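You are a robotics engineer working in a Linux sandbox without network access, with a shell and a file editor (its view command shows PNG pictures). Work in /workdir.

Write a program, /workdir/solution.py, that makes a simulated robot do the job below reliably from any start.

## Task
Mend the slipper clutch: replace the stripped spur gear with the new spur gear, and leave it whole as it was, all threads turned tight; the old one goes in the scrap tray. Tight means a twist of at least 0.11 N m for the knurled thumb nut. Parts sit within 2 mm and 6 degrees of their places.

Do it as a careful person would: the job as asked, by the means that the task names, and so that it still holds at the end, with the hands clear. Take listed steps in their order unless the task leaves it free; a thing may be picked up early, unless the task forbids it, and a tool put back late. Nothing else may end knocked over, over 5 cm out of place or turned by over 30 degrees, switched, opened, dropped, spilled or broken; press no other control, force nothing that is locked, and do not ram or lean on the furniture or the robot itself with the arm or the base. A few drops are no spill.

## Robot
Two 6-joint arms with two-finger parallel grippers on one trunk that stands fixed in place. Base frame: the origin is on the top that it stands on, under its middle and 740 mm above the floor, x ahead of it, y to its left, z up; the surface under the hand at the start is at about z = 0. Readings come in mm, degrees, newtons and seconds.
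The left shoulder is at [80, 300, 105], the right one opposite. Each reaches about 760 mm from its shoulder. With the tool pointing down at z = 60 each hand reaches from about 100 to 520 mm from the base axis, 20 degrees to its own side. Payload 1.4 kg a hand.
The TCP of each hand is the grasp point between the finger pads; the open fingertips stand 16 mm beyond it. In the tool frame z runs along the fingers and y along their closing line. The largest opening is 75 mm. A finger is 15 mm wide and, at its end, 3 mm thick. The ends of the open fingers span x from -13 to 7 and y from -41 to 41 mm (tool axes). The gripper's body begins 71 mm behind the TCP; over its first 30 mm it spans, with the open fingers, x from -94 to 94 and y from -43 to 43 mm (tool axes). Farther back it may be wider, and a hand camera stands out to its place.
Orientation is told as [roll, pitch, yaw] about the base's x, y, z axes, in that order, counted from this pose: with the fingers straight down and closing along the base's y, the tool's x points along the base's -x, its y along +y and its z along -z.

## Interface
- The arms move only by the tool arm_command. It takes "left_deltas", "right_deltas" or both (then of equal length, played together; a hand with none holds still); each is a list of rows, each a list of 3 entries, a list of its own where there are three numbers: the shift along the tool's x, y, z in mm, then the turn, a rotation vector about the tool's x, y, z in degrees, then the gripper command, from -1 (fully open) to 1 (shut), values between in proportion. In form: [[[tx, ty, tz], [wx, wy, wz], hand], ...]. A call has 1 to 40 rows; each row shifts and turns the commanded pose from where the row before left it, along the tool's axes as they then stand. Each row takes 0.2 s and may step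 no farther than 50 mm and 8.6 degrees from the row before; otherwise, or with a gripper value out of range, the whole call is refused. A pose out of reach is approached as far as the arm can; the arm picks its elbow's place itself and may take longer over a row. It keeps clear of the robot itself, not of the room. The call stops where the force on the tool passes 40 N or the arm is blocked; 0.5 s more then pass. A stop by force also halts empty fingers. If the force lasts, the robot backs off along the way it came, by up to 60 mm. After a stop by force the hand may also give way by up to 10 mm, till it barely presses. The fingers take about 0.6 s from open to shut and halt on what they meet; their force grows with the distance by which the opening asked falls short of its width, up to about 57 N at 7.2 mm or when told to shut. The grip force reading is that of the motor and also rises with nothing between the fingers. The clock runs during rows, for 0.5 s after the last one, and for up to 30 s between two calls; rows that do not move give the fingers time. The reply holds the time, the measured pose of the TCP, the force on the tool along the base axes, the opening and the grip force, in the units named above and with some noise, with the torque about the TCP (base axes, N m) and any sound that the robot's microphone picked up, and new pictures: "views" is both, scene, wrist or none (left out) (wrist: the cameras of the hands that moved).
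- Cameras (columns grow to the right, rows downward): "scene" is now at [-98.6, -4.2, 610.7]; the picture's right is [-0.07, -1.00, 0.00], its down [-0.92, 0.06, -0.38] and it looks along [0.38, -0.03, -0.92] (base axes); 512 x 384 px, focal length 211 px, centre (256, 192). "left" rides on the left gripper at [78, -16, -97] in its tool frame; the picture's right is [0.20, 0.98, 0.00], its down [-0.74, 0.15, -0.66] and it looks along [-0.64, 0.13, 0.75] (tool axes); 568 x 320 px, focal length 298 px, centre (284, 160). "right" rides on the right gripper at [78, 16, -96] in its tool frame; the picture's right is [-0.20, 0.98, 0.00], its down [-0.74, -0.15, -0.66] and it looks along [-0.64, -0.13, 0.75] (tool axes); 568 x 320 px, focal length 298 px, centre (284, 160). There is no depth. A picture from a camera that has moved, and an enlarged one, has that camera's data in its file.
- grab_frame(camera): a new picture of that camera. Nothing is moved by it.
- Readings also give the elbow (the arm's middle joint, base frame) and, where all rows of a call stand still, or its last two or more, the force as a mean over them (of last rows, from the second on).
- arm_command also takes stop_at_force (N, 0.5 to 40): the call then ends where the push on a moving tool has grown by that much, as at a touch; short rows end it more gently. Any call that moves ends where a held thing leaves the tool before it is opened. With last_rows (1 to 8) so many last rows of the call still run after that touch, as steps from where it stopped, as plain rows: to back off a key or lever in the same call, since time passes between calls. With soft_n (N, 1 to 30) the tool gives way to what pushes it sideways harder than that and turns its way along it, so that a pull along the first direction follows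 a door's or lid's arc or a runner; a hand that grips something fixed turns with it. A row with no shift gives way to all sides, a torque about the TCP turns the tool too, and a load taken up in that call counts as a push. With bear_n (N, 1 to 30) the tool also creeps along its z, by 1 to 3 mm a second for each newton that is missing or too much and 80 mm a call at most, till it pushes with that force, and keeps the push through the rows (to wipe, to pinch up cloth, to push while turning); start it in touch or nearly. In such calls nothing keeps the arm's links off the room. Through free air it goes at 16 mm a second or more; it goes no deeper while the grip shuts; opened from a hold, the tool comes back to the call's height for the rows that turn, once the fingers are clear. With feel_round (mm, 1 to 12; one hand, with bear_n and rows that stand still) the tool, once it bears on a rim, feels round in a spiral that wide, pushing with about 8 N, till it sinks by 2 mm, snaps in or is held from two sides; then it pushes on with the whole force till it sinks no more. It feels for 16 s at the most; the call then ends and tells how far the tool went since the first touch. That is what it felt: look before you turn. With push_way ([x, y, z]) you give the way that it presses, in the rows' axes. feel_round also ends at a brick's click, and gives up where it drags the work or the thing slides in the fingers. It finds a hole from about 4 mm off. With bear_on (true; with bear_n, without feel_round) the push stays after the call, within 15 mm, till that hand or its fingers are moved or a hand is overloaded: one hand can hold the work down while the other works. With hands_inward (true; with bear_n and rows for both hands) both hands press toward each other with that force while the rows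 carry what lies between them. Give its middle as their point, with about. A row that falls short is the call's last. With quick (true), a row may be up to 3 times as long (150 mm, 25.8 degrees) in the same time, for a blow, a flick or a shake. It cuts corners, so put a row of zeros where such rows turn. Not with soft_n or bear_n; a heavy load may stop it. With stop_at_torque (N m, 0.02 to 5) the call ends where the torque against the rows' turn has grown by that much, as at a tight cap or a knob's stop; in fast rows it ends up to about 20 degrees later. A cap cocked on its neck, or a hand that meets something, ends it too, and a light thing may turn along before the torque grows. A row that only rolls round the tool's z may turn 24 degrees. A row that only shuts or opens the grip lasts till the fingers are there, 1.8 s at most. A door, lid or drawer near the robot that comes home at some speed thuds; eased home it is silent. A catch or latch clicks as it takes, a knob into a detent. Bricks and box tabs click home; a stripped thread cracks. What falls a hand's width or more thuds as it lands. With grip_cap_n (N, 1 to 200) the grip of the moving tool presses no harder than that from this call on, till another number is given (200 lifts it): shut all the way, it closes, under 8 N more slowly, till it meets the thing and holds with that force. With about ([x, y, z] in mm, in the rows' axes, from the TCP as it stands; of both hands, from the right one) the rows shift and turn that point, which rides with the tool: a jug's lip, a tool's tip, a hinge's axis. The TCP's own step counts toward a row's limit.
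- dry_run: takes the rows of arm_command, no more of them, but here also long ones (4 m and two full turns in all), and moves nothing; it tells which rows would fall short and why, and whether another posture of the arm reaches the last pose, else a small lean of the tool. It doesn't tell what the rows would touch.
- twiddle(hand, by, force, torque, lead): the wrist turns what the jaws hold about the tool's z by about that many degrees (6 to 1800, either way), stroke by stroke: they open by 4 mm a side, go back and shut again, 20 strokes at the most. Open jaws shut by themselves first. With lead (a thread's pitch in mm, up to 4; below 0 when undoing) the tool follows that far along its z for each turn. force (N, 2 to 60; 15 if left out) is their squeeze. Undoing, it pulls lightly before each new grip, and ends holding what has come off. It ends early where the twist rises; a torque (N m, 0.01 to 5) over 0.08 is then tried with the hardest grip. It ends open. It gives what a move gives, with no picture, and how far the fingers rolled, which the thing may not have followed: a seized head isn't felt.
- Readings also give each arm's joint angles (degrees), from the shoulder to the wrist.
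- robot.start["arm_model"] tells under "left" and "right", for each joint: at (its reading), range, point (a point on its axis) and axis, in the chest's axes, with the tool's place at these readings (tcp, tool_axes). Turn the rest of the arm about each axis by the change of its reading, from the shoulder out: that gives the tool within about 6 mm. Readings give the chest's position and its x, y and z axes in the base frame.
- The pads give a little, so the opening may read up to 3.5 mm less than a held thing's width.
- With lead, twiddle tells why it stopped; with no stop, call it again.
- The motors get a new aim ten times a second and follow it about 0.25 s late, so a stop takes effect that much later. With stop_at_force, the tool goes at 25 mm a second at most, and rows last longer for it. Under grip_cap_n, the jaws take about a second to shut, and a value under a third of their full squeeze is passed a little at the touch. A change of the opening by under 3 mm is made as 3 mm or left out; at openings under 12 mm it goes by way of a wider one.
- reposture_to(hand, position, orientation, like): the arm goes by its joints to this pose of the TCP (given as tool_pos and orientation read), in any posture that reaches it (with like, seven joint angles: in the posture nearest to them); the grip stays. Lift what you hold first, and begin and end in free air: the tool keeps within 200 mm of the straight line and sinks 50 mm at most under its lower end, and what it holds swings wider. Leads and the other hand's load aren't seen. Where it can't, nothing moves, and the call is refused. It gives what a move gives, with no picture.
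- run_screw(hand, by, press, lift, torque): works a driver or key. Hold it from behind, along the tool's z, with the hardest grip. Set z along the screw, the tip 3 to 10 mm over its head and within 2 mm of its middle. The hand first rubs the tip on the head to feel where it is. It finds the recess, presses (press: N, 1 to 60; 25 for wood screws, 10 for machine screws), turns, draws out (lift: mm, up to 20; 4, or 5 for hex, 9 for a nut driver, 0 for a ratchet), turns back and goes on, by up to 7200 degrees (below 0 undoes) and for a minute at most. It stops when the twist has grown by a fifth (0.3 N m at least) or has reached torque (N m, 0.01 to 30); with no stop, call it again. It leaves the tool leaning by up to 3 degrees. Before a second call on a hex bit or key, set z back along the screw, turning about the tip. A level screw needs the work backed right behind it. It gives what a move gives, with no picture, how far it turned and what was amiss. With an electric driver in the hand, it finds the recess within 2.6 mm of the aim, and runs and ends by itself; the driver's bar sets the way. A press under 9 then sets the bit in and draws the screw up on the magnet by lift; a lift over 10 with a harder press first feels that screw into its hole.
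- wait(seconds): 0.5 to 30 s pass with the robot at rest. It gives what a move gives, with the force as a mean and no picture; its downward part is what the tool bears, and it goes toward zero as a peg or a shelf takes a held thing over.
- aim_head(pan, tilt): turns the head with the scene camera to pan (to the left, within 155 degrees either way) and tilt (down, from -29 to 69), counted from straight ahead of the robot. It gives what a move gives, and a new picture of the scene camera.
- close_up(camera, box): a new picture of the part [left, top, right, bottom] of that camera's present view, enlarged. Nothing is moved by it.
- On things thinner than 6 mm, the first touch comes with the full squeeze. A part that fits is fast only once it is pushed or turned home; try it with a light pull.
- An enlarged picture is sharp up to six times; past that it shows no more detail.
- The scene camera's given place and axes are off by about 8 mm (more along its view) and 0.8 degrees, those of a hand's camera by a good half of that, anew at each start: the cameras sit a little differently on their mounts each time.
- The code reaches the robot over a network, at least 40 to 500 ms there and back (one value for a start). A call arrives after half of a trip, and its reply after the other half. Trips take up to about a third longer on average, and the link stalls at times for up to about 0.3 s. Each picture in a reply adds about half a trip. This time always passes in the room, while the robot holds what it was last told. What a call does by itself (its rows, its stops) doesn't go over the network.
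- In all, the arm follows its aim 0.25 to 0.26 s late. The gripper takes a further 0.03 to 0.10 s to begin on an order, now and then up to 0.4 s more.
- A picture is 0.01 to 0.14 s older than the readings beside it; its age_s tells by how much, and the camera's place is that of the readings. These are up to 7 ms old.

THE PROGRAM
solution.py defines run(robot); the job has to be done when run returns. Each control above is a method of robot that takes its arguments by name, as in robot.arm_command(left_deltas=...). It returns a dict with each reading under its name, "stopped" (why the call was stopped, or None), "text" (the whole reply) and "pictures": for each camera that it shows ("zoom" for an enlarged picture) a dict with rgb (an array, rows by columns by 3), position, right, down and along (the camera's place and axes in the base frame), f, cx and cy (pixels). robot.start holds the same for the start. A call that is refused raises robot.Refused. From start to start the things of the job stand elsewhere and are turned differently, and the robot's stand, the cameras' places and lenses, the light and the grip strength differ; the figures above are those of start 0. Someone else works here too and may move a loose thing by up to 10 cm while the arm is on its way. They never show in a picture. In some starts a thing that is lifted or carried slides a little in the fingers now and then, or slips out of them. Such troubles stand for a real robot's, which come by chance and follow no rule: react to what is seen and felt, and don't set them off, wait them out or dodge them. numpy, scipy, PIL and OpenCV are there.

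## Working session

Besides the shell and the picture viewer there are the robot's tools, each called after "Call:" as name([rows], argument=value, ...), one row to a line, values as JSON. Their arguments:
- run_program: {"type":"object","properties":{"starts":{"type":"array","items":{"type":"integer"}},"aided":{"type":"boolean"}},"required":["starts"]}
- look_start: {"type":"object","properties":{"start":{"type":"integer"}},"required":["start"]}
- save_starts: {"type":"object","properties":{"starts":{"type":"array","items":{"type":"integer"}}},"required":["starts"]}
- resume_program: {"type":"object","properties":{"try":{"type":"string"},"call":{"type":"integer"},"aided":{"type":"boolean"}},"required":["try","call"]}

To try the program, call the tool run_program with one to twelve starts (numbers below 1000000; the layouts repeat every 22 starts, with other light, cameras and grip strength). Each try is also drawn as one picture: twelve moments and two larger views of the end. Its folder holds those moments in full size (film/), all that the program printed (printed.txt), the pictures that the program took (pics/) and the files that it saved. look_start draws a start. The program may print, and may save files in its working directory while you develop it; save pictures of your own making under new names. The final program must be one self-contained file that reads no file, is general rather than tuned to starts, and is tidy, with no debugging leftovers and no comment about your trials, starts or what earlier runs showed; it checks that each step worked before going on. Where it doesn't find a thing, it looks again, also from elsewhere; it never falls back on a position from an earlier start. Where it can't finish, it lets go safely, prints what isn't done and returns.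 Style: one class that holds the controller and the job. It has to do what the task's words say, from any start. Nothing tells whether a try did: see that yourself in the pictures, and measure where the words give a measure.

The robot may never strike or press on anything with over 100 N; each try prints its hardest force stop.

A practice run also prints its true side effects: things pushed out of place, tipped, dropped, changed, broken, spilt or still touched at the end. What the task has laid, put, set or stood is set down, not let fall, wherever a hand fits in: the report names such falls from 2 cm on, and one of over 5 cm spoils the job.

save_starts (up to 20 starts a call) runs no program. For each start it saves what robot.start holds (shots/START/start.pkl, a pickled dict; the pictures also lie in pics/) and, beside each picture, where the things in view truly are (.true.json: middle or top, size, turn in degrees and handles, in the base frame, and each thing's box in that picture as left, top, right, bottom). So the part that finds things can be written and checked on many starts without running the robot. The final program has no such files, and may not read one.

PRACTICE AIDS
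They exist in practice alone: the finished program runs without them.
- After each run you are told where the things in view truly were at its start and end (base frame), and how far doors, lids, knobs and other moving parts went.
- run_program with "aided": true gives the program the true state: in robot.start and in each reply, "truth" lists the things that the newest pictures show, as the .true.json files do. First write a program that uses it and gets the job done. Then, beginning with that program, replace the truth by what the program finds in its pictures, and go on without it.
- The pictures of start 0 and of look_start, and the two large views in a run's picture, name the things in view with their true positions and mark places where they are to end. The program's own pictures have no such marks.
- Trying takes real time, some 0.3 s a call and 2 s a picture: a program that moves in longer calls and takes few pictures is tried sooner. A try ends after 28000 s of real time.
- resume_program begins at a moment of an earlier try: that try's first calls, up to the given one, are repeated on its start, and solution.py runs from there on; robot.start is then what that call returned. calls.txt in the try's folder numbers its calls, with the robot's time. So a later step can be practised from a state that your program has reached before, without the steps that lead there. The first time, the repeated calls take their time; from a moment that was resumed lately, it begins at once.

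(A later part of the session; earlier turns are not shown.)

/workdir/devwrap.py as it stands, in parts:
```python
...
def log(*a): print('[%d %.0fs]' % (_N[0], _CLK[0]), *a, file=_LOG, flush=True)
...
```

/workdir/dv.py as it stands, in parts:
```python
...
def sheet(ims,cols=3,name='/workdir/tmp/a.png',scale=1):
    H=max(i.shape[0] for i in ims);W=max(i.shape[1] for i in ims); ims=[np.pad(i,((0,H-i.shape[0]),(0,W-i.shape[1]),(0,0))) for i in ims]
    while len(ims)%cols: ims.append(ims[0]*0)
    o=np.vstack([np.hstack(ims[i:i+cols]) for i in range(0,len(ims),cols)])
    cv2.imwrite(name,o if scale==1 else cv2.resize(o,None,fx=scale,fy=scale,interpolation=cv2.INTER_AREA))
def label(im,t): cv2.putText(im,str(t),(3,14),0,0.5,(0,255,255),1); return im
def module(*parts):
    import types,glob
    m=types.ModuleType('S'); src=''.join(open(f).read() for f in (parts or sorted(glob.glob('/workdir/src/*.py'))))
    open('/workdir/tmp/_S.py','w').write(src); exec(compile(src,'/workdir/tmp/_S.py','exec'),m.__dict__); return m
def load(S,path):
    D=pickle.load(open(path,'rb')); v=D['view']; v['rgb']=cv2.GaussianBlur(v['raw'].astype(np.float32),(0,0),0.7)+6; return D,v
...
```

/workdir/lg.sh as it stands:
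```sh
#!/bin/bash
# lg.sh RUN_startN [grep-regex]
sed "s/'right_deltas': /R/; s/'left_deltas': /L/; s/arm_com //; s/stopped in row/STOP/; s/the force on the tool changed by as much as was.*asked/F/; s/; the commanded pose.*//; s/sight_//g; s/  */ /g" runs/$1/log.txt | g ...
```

```bash
cd /workdir && W=200 ./lg.sh 036_start70 '^\[[0-9]+ [0-9]+s\] (f0(3[0-9]|6[0-9]|7[0-9])|TRUTH thumb|>>>|DROP|!!!)' | head -90
```

```text
[0 0s] >>> map_table
[1 1s] >>> seek clutch
[3 1s] >>> map_table
[4 19s] >>> seek scrap tray
[6 19s] >>> map_table
[7 24s] >>> seek new gear
[15 24s] >>> handle left new gear
[21 42s] >>> calibrate
[33 54s] >>> pick_up new gear
[55 78s] >>> lay_aside new gear
[55 78s] >>> map_table
[65 97s] >>> handle right gear cover
[74 116s] >>> calibrate
[86 131s] >>> take_off gear cover
[97 150s] f030 held<take_off share 0.93 moved [-1.18 -0.51 0.3 -0.07 -0.8 -0.18] at [ 0.1 -0. 29.6 0.3]
[100 150s] >>> lay_aside gear cover
[100 150s] >>> map_table
[107 163s] f031 held<lay_aside share 1.00 moved [-0.06 0.05 0.1 -0.21 -0.1 -0.18] at [-0.1 -0.1 29.8 0.4]
[107 163s] f032 held<lay_aside share 1.00 moved [-0.12 0.07 0.14 -0.32 -0.15 -0.32] at [-0. -0.1 29.7 0.5]
[112 172s] >>> handle right thumb nut
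[112 172s] >>> take_off thumb nut
[117 180s] f033 clutch share 0.91 moved [ 1.11 -0.62 0.32 0. 0.02 -0.19] at [283. -94.7 0.3 -43.8]
[119 183s] f034 clutch share 0.91 moved [-0.09 -0.06 0.25 0.06 0.03 -0.02] at [282.3 -93.1 0.3 -43.6]
[129 208s] >>> nut_is_loose
[136 228s] >>> nut_is_loose
[142 248s] >>> nut_is_loose
[148 268s] >>> nut_is_loose
[154 288s] >>> nut_is_loose
[160 307s] >>> nut_is_loose
[168 329s] >>> nut_is_loose
[174 348s] >>> nut_is_loose
[180 368s] >>> nut_is_loose
[186 388s] >>> nut_is_loose
[192 408s] >>> nut_is_loose
[195 410s] f035 held<take_off share 1.00 moved [-1.63 0.11 -0.78 -0.4 0.07 -0. ] at [ 0.9 -0.1 18.8 -13.3]
[195 410s] f036 held<take_off share 1.00 moved [-1.89 0.22 -0.41 -0.54 0.66 -0. ] at [ 1.3 -0.1 18.5 -13.3]
[197 416s] DROP thumb nut r 54 clutch frame [ 28.13 -46.16]
[198 417s] >>> recover thumb nut
[199 419s] >>> seek_again thumb nut
[201 421s] >>> seek thumb nut
[203 421s] f037 seek<seek_again share 0.97 moved [-3.31 -0.75 5.2 0.02 0.04 -0. ] at [ 294.2 -170.7 5.2 -0. ]
[203 421s] f038 seek<seek_again share 0.42 moved [ 2.87 1.28 -6.79 -0. 0.04 10.2 ] at [ 300.4 -168.7 -6.8 10.2]
[203 421s] f039 seek<seek_again share 0.46 moved [-2.2 0.82 0.31 0.01 0.02 -8.47] at [ 295.2 -170.4 0.3 21.5]
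[203 421s] >>> lies_toppled thumb nut
[213 437s] f060 lies_toppled<recover share 0.22 moved [-1.55 3.92 -0.01 -0. -0.02 5.95] at [ 291.6 -174. 5.2 125.9]
[213 437s] f061 lies_toppled<recover share 0.33 moved [-4.95 3.29 0.46 -0. -0.01 -0.67] at [ 293.8 -176.7 5.7 119.3]
[213 437s] f062 lies_toppled<recover share 0.43 moved [ 0.5 -0.43 -0.24 -0.01 -0.06 -4.59] at [ 294. -170.1 5. 145.4]
[213 437s] f063 lies_toppled<recover share 0.26 moved [ 3.03 2.48 -0.11 -0. -0.01 0.49] at [ 290.3 -171.4 5.1 150.5]
[213 437s] f064 lies_toppled<recover share 0.28 moved [ -4.4 4.66 -0.07 -0. -0.01 -13.16] at [ 295.7 -177. 5.1 136.8]
[213 437s] >>> pick_up thumb nut
[217 448s] f065 home_in share 0.93 moved [-0.45 2.19 -0.14 -0. 0.01 0.01] at [ 293.6 -170.9 4.7 0. ]
[223 455s] f066 grasp share 0.95 moved [ 0.12 0.07 0.91 0.01 0.01 -0.07] at [ 293.8 -170.9 5.6 -0.1]
[227 461s] f067 held<grasp share 0.98 moved [-0.14 0.76 -0.35 -0.41 0.39 -0. ] at [ 0.7 -0.2 18.9 -46.1]
[227 461s] f068 held<grasp share 0.98 moved [-0.09 0.74 -0.42 -0.95 0.32 0. ] at [ 0.6 -0.2 19. -46.1]
[227 461s] >>> lay_aside thumb nut
[227 461s] >>> map_table
[234 472s] f069 held<lay_aside share 0.98 moved [-0.01 0.04 0.04 -0.07 0.17 0. ] at [ 0.8 -0.2 18.8 -46.1]
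[234 472s] f070 held<lay_aside share 0.97 moved [-0.04 0.1 0.13 -0.19 0.62 0. ] at [ 0.8 -0.2 18.8 -46.1]
[240 482s] >>> handle right spring
[240 482s] >>> take_off spring
[245 489s] f071 clutch share 0.91 moved [ 0.54 -0.41 0.38 -0.03 -0.02 -0.15] at [282.7 -93.8 0.4 -43.7]
[247 492s] f072 clutch share 0.88 moved [-0.32 0.2 -0.2 0.02 0.04 0.03] at [282.6 -92.4 -0.2 -43.5]
[252 500s] f073 held<take_off share 0.81 moved [-0.2 0.67 0.48 -0.24 -0.31 -0. ] at [-0.5 -0. 18.4 86.3]
[252 500s] f074 held<take_off share 0.83 moved [-0.28 0.48 0.72 0.89 -1.28 0. ] at [-0.4 -0.1 18.2 86.3]
[254 504s] DROP spring r 85 clutch frame [ 84.7 -14.49]
[255 506s] >>> recover spring
[256 508s] >>> seek_again spring
[258 510s] >>> seek spring
[279 526s] >>> seek spring
[300 545s] >>> seek spring
[327 568s] >>> map_table
[328 569s] >>> seek spring
[342 585s] >>> map_table
[343 587s] >>> seek spring
[354 587s] >>> map_table
[355 606s] >>> seek spring
[357 606s] f075 seek<seek_in_scene share 0.00 moved [0. 0. 0. 0. 0. 0.] at [ 357.7 -161.9 0. -0. ]
[357 606s] f076 seek<seek_in_scene share 0.00 moved [0. 0. 0. 0. 0. 0.] at [ 357.7 -161.9 0. -0. ]
[357 606s] f077 seek<seek_in_scene share 0.00 moved [0. 0. 0. 0. 0. 0.] at [ 357.7 -161.9 0. 30. ]
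[357 606s] f078 seek<seek_in_scene share 0.00 moved [0. 0. 0. 0. 0. 0.] at [ 357.7 -161.9 0. 60. ]
[357 606s] f079 seek<seek_in_scene share 0.00 moved [0. 0. 0. 0. 0. 0.] at [ 357.7 -161.9 0. 90. ]
[380 606s] !!! seek_again the spring is not to be found
[380 606s] !!! recover the spring is not to be found
[381 630s] >>> recover spring
[382 632s] >>> seek_again spring
[384 635s] >>> seek spring
[408 652s] >>> seek spring
[428 670s] >>> seek spring
[454 692s] >>> map_table
[455 694s] >>> seek spring
```

```bash
cd /workdir && W=200 ./lg.sh 037_start70 '^\[[0-9]+ [0-9]+s\] (f[0-9]|TRUTH thumb|>>>|DROP|!!!|<<< lower)' | head -70
```

```text
[240 0s] >>> handle right thumb nut
[240 0s] >>> pick_up thumb nut
[245 488s] f071 home_in share 0.90 moved [-0.45 0.84 -0.49 -0. -0. 0. ] at [117.6 -97.6 1.2 119.5]
[249 493s] f072 grasp share 0.94 moved [ 0.25 0.16 0.19 -0.05 0.03 -0.12] at [117.3 -97.4 1.4 119.4]
[253 499s] f073 held<grasp share 0.98 moved [ 0.33 -0.79 0.73 -0.3 -0.08 -0. ] at [ -1.2 -0.1 17.2 -45.5]
[253 499s] f074 held<grasp share 0.98 moved [ 0.4 -0.84 0.61 -0.9 -0.44 0. ] at [ -1.4 -0.1 17.3 -45.5]
[253 499s] >>> screw_on thumb nut
[256 506s] f075 clutch share 0.83 moved [ 1.2 -0.05 0.3 -0.01 -0.07 -0.27] at [283. -93.6 0.3 -43.7]
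[257 506s] f076 held<bring_over_shaft share 1.00 moved [-0.01 0.02 0.01 -0.25 0.01 -0. ] at [ -1.2 -0.1 17.2 -45.5]
[257 506s] f077 held<bring_over_shaft share 0.98 moved [ 0.04 -0.03 -0.09 -0.92 0.33 -0. ] at [ -1.3 -0.2 17.3 -45.5]
[258 508s] >>> lower_onto_shaft
[324 602s] <<< lower_onto_shaft [ -1.92 1.97 106.18 0.25 -0.22 -128.09]
[325 609s] >>> nut_is_loose
[326 610s] >>> lower_onto_shaft
[344 636s] <<< lower_onto_shaft [ -1.79 -0.01 105.57 1.01 0.81 31.93]
[350 655s] >>> nut_is_loose
[351 656s] >>> lower_onto_shaft
[352 658s] <<< lower_onto_shaft [ -2.46 1.98 110.77 0.84 -0.86 160.11]
[357 676s] >>> nut_is_loose
[358 677s] >>> lower_onto_shaft
[359 679s] <<< lower_onto_shaft [ -2.84 1.52 110.78 0.7 -0.71 160.01]
[364 697s] >>> nut_is_loose
[365 698s] >>> lower_onto_shaft
[366 700s] <<< lower_onto_shaft [ -2.94 2.36 110.75 0.72 -0.43 160.11]
[371 719s] >>> nut_is_loose
[372 720s] >>> lower_onto_shaft
[373 721s] <<< lower_onto_shaft [ -1.64 1.13 110.65 1.13 -0.59 160.6 ]
[377 740s] >>> nut_is_loose
[378 741s] >>> lower_onto_shaft
[379 742s] <<< lower_onto_shaft [ -2.12 1.52 110.79 0.98 -0.72 160.21]
[384 761s] >>> nut_is_loose
[475 1089s] !!! screw_on the nut does not come tight
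[476 1090s] >>> recover thumb nut
[481 1098s] f078 clutch share 0.82 moved [-0.2 -0.21 0.35 -0.01 0.08 -0.06] at [281.8 -92.5 0.3 -43.5]
[481 1098s] >>> on_shaft thumb nut
[482 1098s] f079 on_shaft<recover share 0.90 moved [ 0.26 -0.14 -0.27 0.01 0.05 -0. ] at [282.5 -92.6 105.5 -43.4]
[482 1098s] >>> take_off thumb nut
[486 1102s] f080 clutch share 0.89 moved [-0.45 -0.19 -0.24 0.03 0.07 0.09] at [281.9 -92. -0.2 -43.3]
[488 1105s] f081 clutch share 0.87 moved [-0.54 0.04 -0.04 0.06 0.04 0.08] at [282. -92.3 -0. -43.4]
[496 1127s] >>> nut_is_loose
[499 1129s] f082 held<take_off share 0.90 moved [-0.36 0.24 -0.07 -0.33 0.44 -0. ] at [ 0.6 -0.2 18.7 -14. ]
[499 1129s] f083 held<take_off share 0.93 moved [-0.5 0.31 0.14 -1.04 0.92 -0.01] at [ 0.8 -0.2 18.5 -14. ]
[499 1129s] >>> screw_on thumb nut
[502 1132s] f084 clutch share 0.76 moved [ 1.04 -0.11 0.19 0.07 -0.01 -0.25] at [282.6 -93.2 0.2 -43.6]
[502 1132s] f085 clutch share 0.76 moved [ 1.04 -0.17 0.13 0.12 0.02 -0.21] at [282.6 -93.2 0.1 -43.5]
[503 1132s] f086 held<bring_over_shaft share 0.98 moved [-0.01 0.05 0. -0.17 -0.39 -0. ] at [ 0.6 -0.1 18.7 -14. ]
[503 1132s] f087 held<bring_over_shaft share 0.98 moved [ 0.07 0.01 -0.12 -0.72 -0.76 -0. ] at [ 0.4 -0.2 18.8 -14. ]
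[504 1135s] >>> lower_onto_shaft
[540 1186s] <<< lower_onto_shaft [ -0.74 2.04 106.37 0.51 0.4 -159.85]
[541 1193s] >>> nut_is_loose
[542 1194s] >>> lower_onto_shaft
[543 1196s] <<< lower_onto_shaft [ -1.44 0.28 106.52 -0.1 0.15 0.66]
[549 1215s] >>> nut_is_loose
[550 1216s] >>> lower_onto_shaft
[551 1218s] <<< lower_onto_shaft [ -2.43 1.88 110.79 0.9 -1. 160.5 ]
[556 1236s] >>> nut_is_loose
[557 1237s] >>> lower_onto_shaft
[558 1239s] <<< lower_onto_shaft [ -1.71 1.3 109.95 0.78 -0.42 160.41]
[563 1258s] >>> nut_is_loose
[564 1259s] >>> lower_onto_shaft
[565 1260s] <<< lower_onto_shaft [ -1.25 1.4 110.57 0.94 -0.14 160.31]
[569 1278s] >>> nut_is_loose
[570 1279s] >>> lower_onto_shaft
[571 1281s] <<< lower_onto_shaft [ -1.88 1.39 110.94 1.34 -0.29 160.71]
[576 1299s] >>> nut_is_loose
[577 1300s] >>> lower_onto_shaft
[578 1302s] <<< lower_onto_shaft [ -1.09 1.66 110.65 0.91 -0.56 160.51]
[582 1320s] >>> nut_is_loose
[583 1321s] >>> lower_onto_shaft
[584 1323s] <<< lower_onto_shaft [ -1.85 1.95 110.22 1.22 0.15 160.61]
```

```bash
cd /workdir && cat > tmp/nutfaces.py <<'EOF'
import sys; sys.path.insert(0,'/workdir')
import dv, cv2, numpy as np, pickle
S=dv.module()
ims=[]
for p in ['036_start70/f035','036_start70/f065','036_start70/f066','036_start70/f067','037_start70/f071','037_start70/f072','037_start70/f079','036_start70/f034']:
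    D,v=dv.load(S,'/workdir/runs/%s.pkl'%p)
    im=v['raw'][:,:,::-1]; im=cv2.convertScaleAbs(im,alpha=min(2.5,130/im.mean()))
    ims.append(dv.label(im.copy(),p))
dv.sheet(ims,3)
EOF
python3 tmp/nutfaces.py
```

```text
(no output)
```

View /workdir/tmp/a.png

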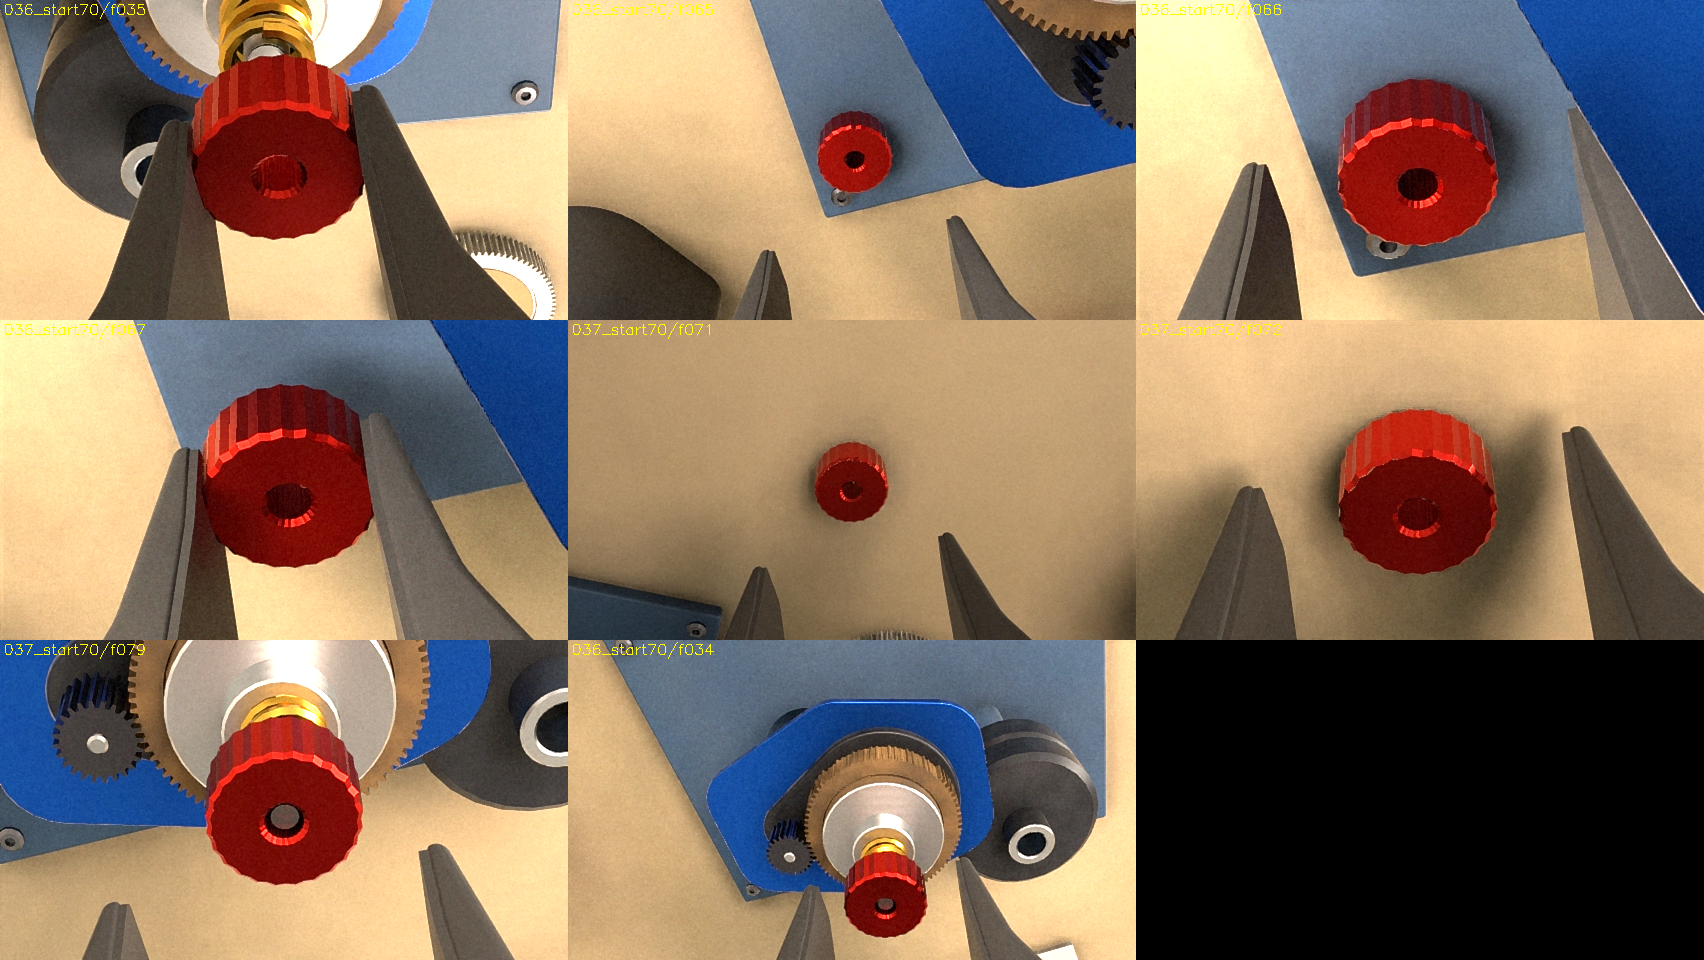

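```bash
cd /workdir && for s in 62 66 67 70 73 77; do echo "== $s"; W=150 ./lg.sh 036_start$s 'DROP|TRUTH|!!! (recover|pick_up|screw|slide|lay|take|snap|scrap)' | awk '!seen[$3 $4 $5 $6 $7 $8 $9]++' | head -24; done
```

```text
== 62
[56 93s] DROP gear cover r 79 clutch frame [-78.1 -7.76]
[57 95s] TRUTH gear cover ([182.0, -2.0, 92.0], -135.0, 0) -> ([353.0, 166.0, 23.0], -8.0, 90)
[142 205s] !!! pick_up the gear cover is not to be found
[219 322s] !!! recover the gear cover is not to be found
== 66
[52 72s] DROP gear cover r 82 clutch frame [ 11.09 -82.25]
[53 74s] TRUTH gear cover ([182.0, -2.0, 92.0], -135.0, 0) -> ([-24.0, 198.0, 23.0], -146.0, 90)
[110 132s] !!! recover the gear cover is not to be found
== 67
[45 67s] DROP gear cover r 104 clutch frame [-75.19 -70.25]
[46 68s] TRUTH new spur gear ([60.0, -106.0, 24.0], -39.0, 0) -> ([62.0, -112.0, 26.0], -37.0, 31)
[46 68s] TRUTH gear cover ([320.0, -136.0, 92.0], -45.0, 0) -> ([117.0, -84.0, 36.0], 135.0, 162)
[110 130s] !!! recover the gear cover is not to be found
== 70
[50 76s] TRUTH new spur gear ([143.0, 166.0, 24.0], -83.0, 0) -> ([144.0, 166.0, 25.0], -82.0, 2)
[64 96s] TRUTH new spur gear ([144.0, 166.0, 25.0], -82.0, 2) -> ([142.0, -22.0, 4.0], -125.0, 0)
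[111 170s] TRUTH gear cover ([284.0, -101.0, 92.0], -45.0, 0) -> ([248.0, -258.0, 29.0], 11.0, 0)
[151 272s] TRUTH knurled thumb nut ([279.0, -95.0, 111.0], -45.0, 0) -> ([279.0, -95.0, 113.0], 35.0, 0)
[183 373s] TRUTH knurled thumb nut ([279.0, -95.0, 113.0], 35.0, 0) -> ([279.0, -95.0, 115.0], -50.0, 0)
[197 416s] DROP thumb nut r 54 clutch frame [ 28.13 -46.16]
[198 417s] TRUTH knurled thumb nut ([279.0, -95.0, 115.0], -50.0, 0) -> ([290.0, -174.0, 11.0], -159.0, 180)
[239 480s] TRUTH knurled thumb nut ([290.0, -174.0, 11.0], -159.0, 180) -> ([115.0, -100.0, 5.0], -40.0, 180)
[254 504s] DROP spring r 85 clutch frame [ 84.7 -14.49]
[255 506s] TRUTH slipper spring ([279.0, -95.0, 99.0], -45.0, 0) -> ([599.0, -593.0, 6.0], -150.0, 90)
[256 508s] TRUTH slipper spring ([599.0, -593.0, 6.0], -150.0, 90) -> ([584.0, -602.0, 6.0], 30.0, 90)
[380 606s] !!! recover the spring is not to be found
[570 814s] !!! recover the arm was stopped on its way
== 73
[47 83s] DROP gear cover r 97 clutch frame [ 70.59 -65.87]
[48 85s] TRUTH gear cover ([355.0, -171.0, 92.0], -45.0, 0) -> ([185.0, -699.0, -543.0], 33.0, 117)
[49 86s] TRUTH gear cover ([185.0, -699.0, -543.0], 33.0, 117) -> ([468.0, -759.0, -717.0], 111.0, 90)
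[153 240s] !!! pick_up the gear cover is not to be found
[225 343s] !!! recover the gear cover is not to be found
== 77
[45 70s] DROP gear cover r 84 clutch frame [-31.5 -78.79]
[46 72s] TRUTH gear cover ([182.0, -2.0, 92.0], -135.0, 0) -> ([67.0, 148.0, 29.0], 107.0, 180)
[55 79s] !!! pick_up the gear cover is out of reach
[154 153s] !!! recover the gear cover is not to be found
```

```bash
cd /workdir && for d in runs/02[4-8]_start*; do n=$(grep -c 'slipped out' $d/printed.txt 2>/dev/null); echo "$d: $(grep -h 'Trying again\|Giving\|mended' $d/printed.txt | sort | uniq -c | tr -s ' ' | tr '\n' ';' | cut -c1-220)"; done
```

```text
runs/024_start0:  3 Trying again: the scrap tray is out of reach; 1 Trying again: the spring slipped out of the fingers;
runs/024_start1:  3 Trying again: the fingers missed the slipper plate; 1 Trying again: the hand met something on its way down;
runs/024_start10: 
runs/024_start11:  1 Trying again: the slipper plate slipped out of the fingers;
runs/024_start19:  3 Trying again: the gear cover is not between the fingers; 1 Trying again: the thumb nut slipped out of the fingers;
runs/024_start3: 
runs/024_start4: 
runs/024_start5:  3 Trying again: the scrap tray is out of reach;
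runs/025_start0:  1 Trying again: the slipper plate slipped out of the fingers;
runs/025_start1: 
runs/025_start12:  1 Trying again: the gear cover is not between the fingers; 1 Trying again: the thumb nut slipped out of the fingers;
runs/025_start16:  3 Trying again: the hand met something on its way down; 1 Trying again: the hand's camera could not be set against the clutch;
runs/025_start17: 
runs/025_start18:  2 Trying again: the hand met something on its way down; 1 Trying again: the new gear slipped out of the fingers;
runs/025_start19: 
runs/025_start2: 
runs/025_start20: 
runs/025_start21: 
runs/025_start5:  3 Trying again: the arm was stopped on its way; 1 Trying again: the hand met something on its way down; 8 Trying again: the slipper plate is out of reach;
runs/025_start8:  1 Trying again: the arm was stopped on its way; 1 Trying again: the hand met something on its way down; 8 Trying again: the hand's camera could not be set against the clutch;
runs/026_start11:  1 Giving up: the spring found no footing; 5 Trying again: the spring found no footing;
runs/026_start16:  1 Giving up: the fingers missed the slipper plate; 2 Trying again: the arm was stopped on its way; 21 Trying again: the fingers missed the slipper plate; 1 Trying again: the hand met something on its way down; 1 Trying 
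runs/026_start18:  1 Giving up: the slipper plate is not between the fingers; 2 Trying again: the arm was stopped on its way; 15 Trying again: the fingers missed the slipper plate; 1 Trying again: the hand met something on its way down; 1
runs/026_start21:  1 Giving up: the new gear is out of reach; 2 Trying again: the arm was stopped on its way; 3 Trying again: the new gear is out of reach;
runs/026_start26:  1 Giving up: the new gear is not to be found; 4 Trying again: the new gear is not to be found; 6 Trying again: there is no room for the new gear;
runs/026_start28:  1 Giving up: the slipper plate is out of reach; 1 Trying again: the arm was stopped on its way; 1 Trying again: the slipper plate does not sit right; 28 Trying again: the slipper plate is out of reach;
runs/026_start29:  1 Giving up: the fingers missed the slipper plate; 4 Trying again: the fingers missed the slipper plate; 1 Trying again: the slipper plate does not sit right;
runs/026_start31:  1 Giving up: the slipper plate is out of reach; 1 Trying again: the slipper plate does not sit right; 39 Trying again: the slipper plate is out of reach;
runs/026_start35:  1 Giving up: the slipper plate is out of reach; 1 Trying again: the arm was stopped on its way; 1 Trying again: the fingers missed the slipper plate; 1 Trying again: the slipper plate does not sit right; 1 Trying again:
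runs/026_start36:  1 Giving up: the fingers missed the slipper plate; 3 Trying again: the fingers missed the slipper plate; 1 Trying again: the slipper plate does not sit right; 1 Trying again: the slipper plate is not between the fingers
runs/026_start5:  1 Giving up: the new gear is out of reach; 1 Trying again: the arm was stopped on its way; 1 Trying again: the hand met something on its way down; 3 Trying again: the new gear is out of reach;
runs/026_start8:  1 Giving up: the slipper plate is out of reach; 1 Trying again: the gear cover slipped out of the fingers; 1 Trying again: the slipper plate does not sit right; 29 Trying again: the slipper plate is out of reach;
runs/027_start11:  1 The clutch is mended.;
runs/027_start16:  1 The clutch is mended.;
runs/027_start26:  1 The clutch is mended.; 1 Trying again: the slipper plate does not sit right;
runs/027_start35:  1 The clutch is mended.; 1 Trying again: the new gear is not between the fingers;
runs/027_start5:  1 The clutch is mended.;
runs/027_start8:  1 The clutch is mended.;
runs/028_start40:  1 The clutch is mended.;
runs/028_start43:  1 The clutch is mended.;
runs/028_start44:  1 The clutch is mended.;
runs/028_start45:  1 Giving up: the thumb nut is not to be found; 11 Trying again: the thumb nut is not to be found; 1 Trying again: the thumb nut slipped out of the fingers;
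runs/028_start46:  1 The clutch is mended.;
runs/028_start47:  1 The clutch is mended.;
runs/028_start50:  1 The clutch is mended.;
runs/028_start51:  1 The clutch is mended.;
runs/028_start53:  1 The clutch is mended.; 1 Trying again: the spring slipped out of the fingers;
runs/028_start54:  1 The clutch is mended.;
runs/028_start58:  1 The clutch is mended.;
runs/028_start59:  1 The clutch is mended.; 1 Trying again: the slipper plate is not between the fingers;
```

```bash
cd /workdir && for d in runs/02[78]_start*; do python3 - $d <<'EOF'
import sys,re
L=open(sys.argv[1]+'/log.txt').read().split('\n')
i=[k for k,l in enumerate(L) if '>>> screw_on' in l]
if not i: sys.exit()
out=[]
for l in L[i[0]:]:
    if '<<< nut_is_loose' in l: out.append('L' if 'True' in l else 'c')
    if '<<< lower_onto_shaft' in l: out.append(re.sub(r'\s+',' ',l.split('shaft')[1])[:22]+']')
    if '<<< tighten' in l: out.append('T'+l.split()[-1]); 
    if '>>> snap_on' in l: break
print(sys.argv[1][5:],*out)
EOF
done
```

```text
027_start11  [ 0.55 -0.07 110.38 0] c TTrue
027_start16  [ 0.34 0.67 110.14 0.] c TTrue
027_start26  [ -0.2 -0.65 110.77 0] c TTrue
027_start35  [ -1.06 0.49 111.33 -] c TTrue
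027_start5  [ 0.2 0.17 110.18 0.2] c TTrue
027_start8  [ 0.68 0.78 110.33 -0] L  [ 0.59 0.25 109.7 -0.] c TTrue
028_start40  [ -0.19 0.28 110.61 -] c TTrue
028_start43  [ -0.15 -0.09 110.07 ] c TTrue
028_start44  [ 0.01 -0.03 109.85 -] c TTrue
028_start46  [ -0.68 0.93 110.85 0] c TTrue
028_start47  [ 0.61 -0.28 110.65 0] c TTrue
028_start50  [ -0.26 1.47 110.68 0] c TTrue
028_start51  [ -0.7 0.13 111.36 -0] c TTrue
028_start53  [ -0.06 -1.05 111.11 ] c TTrue
028_start54  [ 1.2 -0.28 110.93 -0] c TTrue
028_start58  [ -0.13 -1.35 110.45 ] c TTrue
028_start59  [ 0.09 -0.34 110.63 0] c TTrue
```

```bash
cd /workdir && W=210 ./lg.sh 037_start70 '^\[(25[7-9]|2[6-7][0-9]|3(1[5-9]|2[0-7])) ' | grep -v '>>>' | cut -c1-190 | head -50; sed -n 318,326p src/e_ctl.py
```

```text
[257 506s] f076 held<bring_over_shaft share 1.00 moved [-0.01 0.02 0.01 -0.25 0.01 -0. ] at [ -1.2 -0.1 17.2 -45.5]
[257 506s] f077 held<bring_over_shaft share 0.98 moved [ 0.04 -0.03 -0.09 -0.92 0.33 -0. ] at [ -1.3 -0.2 17.3 -45.5]
[258 508s] {R1} [282.6, -99.7, 134.7] [1.6, 0.2, 142.5] F [0.7, 0.2, 1.1] T [0.0, 0.04, -0.03] w 18.6 39.2 
[259 510s] {R5, 'stop_at_force': 5} [283.3, -100.1, 131.6] [1.5, 0.2, 142.5] F [-1.4, -1.8, -1.3] T [0.04, -0.03, -0.02] w 18.6 39.1 STOP 4 (right hand): F
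[260 511s] {R3, 'stop_at_force': 9} [283.1, -100.5, 131.5] [1.6, 0.3, 142.5] F [-1.5, -0.7, -1.1] T [0.02, 0.0, 0.0] w 18.6 38.9 STOP 3 (right hand): F
[261 513s] {R3, 'stop_at_force': 14} [283.2, -101.3, 131.2] [1.4, 0.4, 142.5] F [-1.2, -0.6, 0.6] T [0.02, 0.0, 0.01] w 18.6 39.5 STOP 3 (right hand): F
[262 514s] {R3, 'stop_at_force': 14} [283.0, -102.0, 131.4] [1.4, 0.5, 142.4] F [-1.9, -1.2, 1.2] T [-0.03, -0.02, 0.0] w 18.6 39.0 STOP 3 (right hand): F
[263 515s] {R1} [284.6, -100.5, 132.7] [1.4, 0.5, 142.4] F [-2.2, -2.7, -1.7] T [0.0, -0.02, 0.04] w 18.6 39.3 
[264 517s] {R4, 'stop_at_force': 5} [285.1, -100.7, 131.9] [1.2, 0.5, 142.4] F [-0.7, -1.7, -0.4] T [-0.03, 0.02, 0.0] w 18.6 38.4 STOP 3 (right hand): F
[265 518s] {R4, 'stop_at_force': 9} [285.1, -100.7, 131.5] [1.2, 0.6, 142.4] F [-1.9, -0.8, -0.9] T [0.0, 0.02, 0.0] w 18.6 39.4 STOP 3 (right hand): F
[266 520s] {R3, 'stop_at_force': 14} [285.1, -101.4, 131.3] [1.0, 0.6, 142.3] F [-1.9, -1.9, -1.3] T [-0.01, -0.05, 0.05] w 18.6 39.4 STOP 3 (right hand): F
[267 521s] {R3, 'stop_at_force': 14} [284.9, -101.8, 131.2] [1.2, 0.6, 142.3] F [-1.9, -1.5, 0.3] T [-0.04, 0.0, -0.02] w 18.6 39.4 STOP 3 (right hand): F
[268 522s] {R1} [284.6, -100.5, 132.4] [1.3, 0.6, 142.4] F [-0.2, 0.1, -1.1] T [-0.03, -0.04, 0.02] w 18.6 39.2 
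[269 524s] {R4, 'stop_at_force': 5} [284.5, -100.6, 131.9] [1.3, 0.6, 142.3] F [-1.3, -0.2, -0.6] T [0.02, -0.02, 0.01] w 18.6 39.1 STOP 2 (right hand): F
[270 525s] {R4, 'stop_at_force': 9} [284.8, -101.0, 131.5] [1.2, 0.7, 142.3] F [-1.2, -1.1, -0.8] T [0.03, 0.04, 0.04] w 18.6 38.5 STOP 3 (right hand): F
[271 527s] {R3, 'stop_at_force': 14} [284.8, -101.9, 131.3] [1.4, 1.1, 142.2] F [-1.1, -0.9, 0.8] T [0.01, 0.06, 0.02] w 18.6 39.2 STOP 3 (right hand): F
[272 528s] {R3, 'stop_at_force': 14} [284.8, -101.8, 131.4] [1.6, 1.2, 142.2] F [-1.6, -1.8, -0.8] T [-0.01, -0.03, 0.03] w 18.6 39.4 STOP 3 (right hand): F
[273 529s] {R1} [284.1, -100.3, 132.4] [1.4, 0.9, 142.3] F [-1.2, -1.9, 0.3] T [-0.01, -0.02, 0.02] w 18.6 39.5 
[274 531s] {R4, 'stop_at_force': 5} [284.1, -100.6, 131.5] [1.3, 1.0, 142.3] F [-0.4, 0.1, -0.9] T [0.0, -0.02, 0.01] w 18.6 39.8 STOP 2 (right hand): F
[275 532s] {R3, 'stop_at_force': 9} [283.9, -101.0, 131.7] [1.4, 1.0, 142.3] F [0.1, -1.2, 0.2] T [0.01, -0.03, 0.03] w 18.6 39.2 STOP 3 (right hand): F
[276 534s] {R3, 'stop_at_force': 14} [283.2, -101.8, 131.3] [1.3, 0.7, 142.2] F [-1.1, -1.2, -0.7] T [-0.01, -0.02, 0.03] w 18.6 39.5 STOP 3 (right hand): F
[277 535s] {R3, 'stop_at_force': 14} [283.1, -102.2, 131.3] [1.4, 1.0, 142.2] F [-1.3, -1.1, 2.1] T [0.03, -0.03, -0.01] w 18.6 39.3 STOP 3 (right hand): F
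[278 536s] {R1} [283.9, -101.2, 132.5] [1.3, 0.5, 142.1] F [-1.5, -0.5, -0.9] T [0.0, -0.02, -0.05] w 18.6 39.3 
[279 538s] {R4, 'stop_at_force': 5} [284.3, -102.0, 131.6] [1.2, 0.6, 142.1] F [-0.7, -1.0, -0.8] T [0.01, -0.01, -0.01] w 18.6 39.3 STOP 3 (right hand): F
[315 589s] {R3, 'stop_at_force': 9} [287.3, -100.5, 131.4] [1.4, 0.9, 142.1] F [1.7, 1.4, 1.4] T [-0.03, 0.04, 0.0] w 18.6 39.2 STOP 3 (right hand): F
[316 590s] {R3, 'stop_at_force': 14} [287.6, -101.5, 131.2] [1.1, 0.8, 142.0] F [-2.0, -1.3, 0.1] T [0.0, -0.01, -0.04] w 18.6 38.9 STOP 3 (right hand): F
[317 592s] {R3, 'stop_at_force': 14} [287.4, -101.7, 131.2] [1.3, 1.0, 142.2] F [-1.4, -1.3, 0.9] T [-0.01, -0.01, 0.03] w 18.6 38.8 STOP 3 (right hand): F
[318 593s] {R1} [286.1, -98.1, 132.0] [1.4, 0.7, 142.4] F [-2.5, -2.9, -1.2] T [0.01, -0.01, -0.04] w 18.6 38.7 
[319 594s] {R4, 'stop_at_force': 5} [286.1, -98.0, 131.9] [1.3, 0.8, 142.4] F [-1.2, -1.2, -0.8] T [0.01, -0.05, -0.01] w 18.6 38.8 STOP 2 (right hand): F
[320 596s] {R4, 'stop_at_force': 9} [285.9, -97.8, 131.6] [1.3, 1.0, 142.3] F [-0.6, -0.8, 0.1] T [-0.07, 0.01, 0.01] w 18.6 39.0 STOP 3 (right hand): F
[321 598s] {R3, 'stop_at_force': 14} [285.9, -99.1, 131.4] [1.5, 1.2, 142.2] F [-2.3, -1.5, -1.3] T [-0.03, -0.03, 0.02] w 18.6 38.9 STOP 3 (right hand): F
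[322 599s] {R3, 'stop_at_force': 14} [285.4, -99.5, 131.3] [1.5, 1.1, 142.3] F [-1.7, 0.4, 0.3] T [0.01, -0.01, 0.0] w 18.6 39.2 STOP 3 (right hand): F
[323 600s] {R1} [283.7, -97.5, 132.8] [1.4, 0.7, 142.4] F [-1.1, -1.2, -0.9] T [0.02, -0.04, 0.0] w 18.6 38.4 
[324 602s] {R4, 'stop_at_force': 5} [283.2, -97.0, 123.4] [1.4, 0.6, 142.4] F [1.1, 0.3, 1.0] T [-0.01, 0.0, -0.01] w 18.6 38.7 
[324 602s] <<< lower_onto_shaft [ -1.92 1.97 106.18 0.25 -0.22 -128.09]
[325 609s] {R29, 'stop_at_torque': 0.12} [280.3, -97.1, 128.6] [-1.1, 0.3, -57.5] F [0.5, 2.5, 0.7] T [0.0, 0.01, 0.04] w 18.6 39.3 
[326 610s] {R1} [280.9, -96.9, 132.2] [-1.0, 0.2, -57.5] F [-0.5, 0.5, -0.8] T [0.04, 0.05, 0.02] w 18.6 39.1 
[326 610s] <<< nut_is_loose True
[327 611s] {R4, 'stop_at_force': 5} [280.8, -97.1, 131.0] [-0.7, 0.3, -57.4] F [-2.5, -0.4, -0.1] T [0.02, 0.03, 0.02] w 18.6 38.8 STOP 3 (right hand): F
    def holding_at(self, position, yaw):
        """The pose, with this yaw, in which the tool holds its part upright at this position."""
        tool = inverse(self.arm.in_hand)
        return upright(position, yaw - yaw_of(tool)) @ tool

    @staticmethod
    def grip_on(part, place, yaw, lean=0):
        tips = carry(place, (0, 0, part.tips + abs(lean) / 10))
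        return tool_pose(tips, yaw, lean) @ pose((0, 0, -TIP_AHEAD))
```

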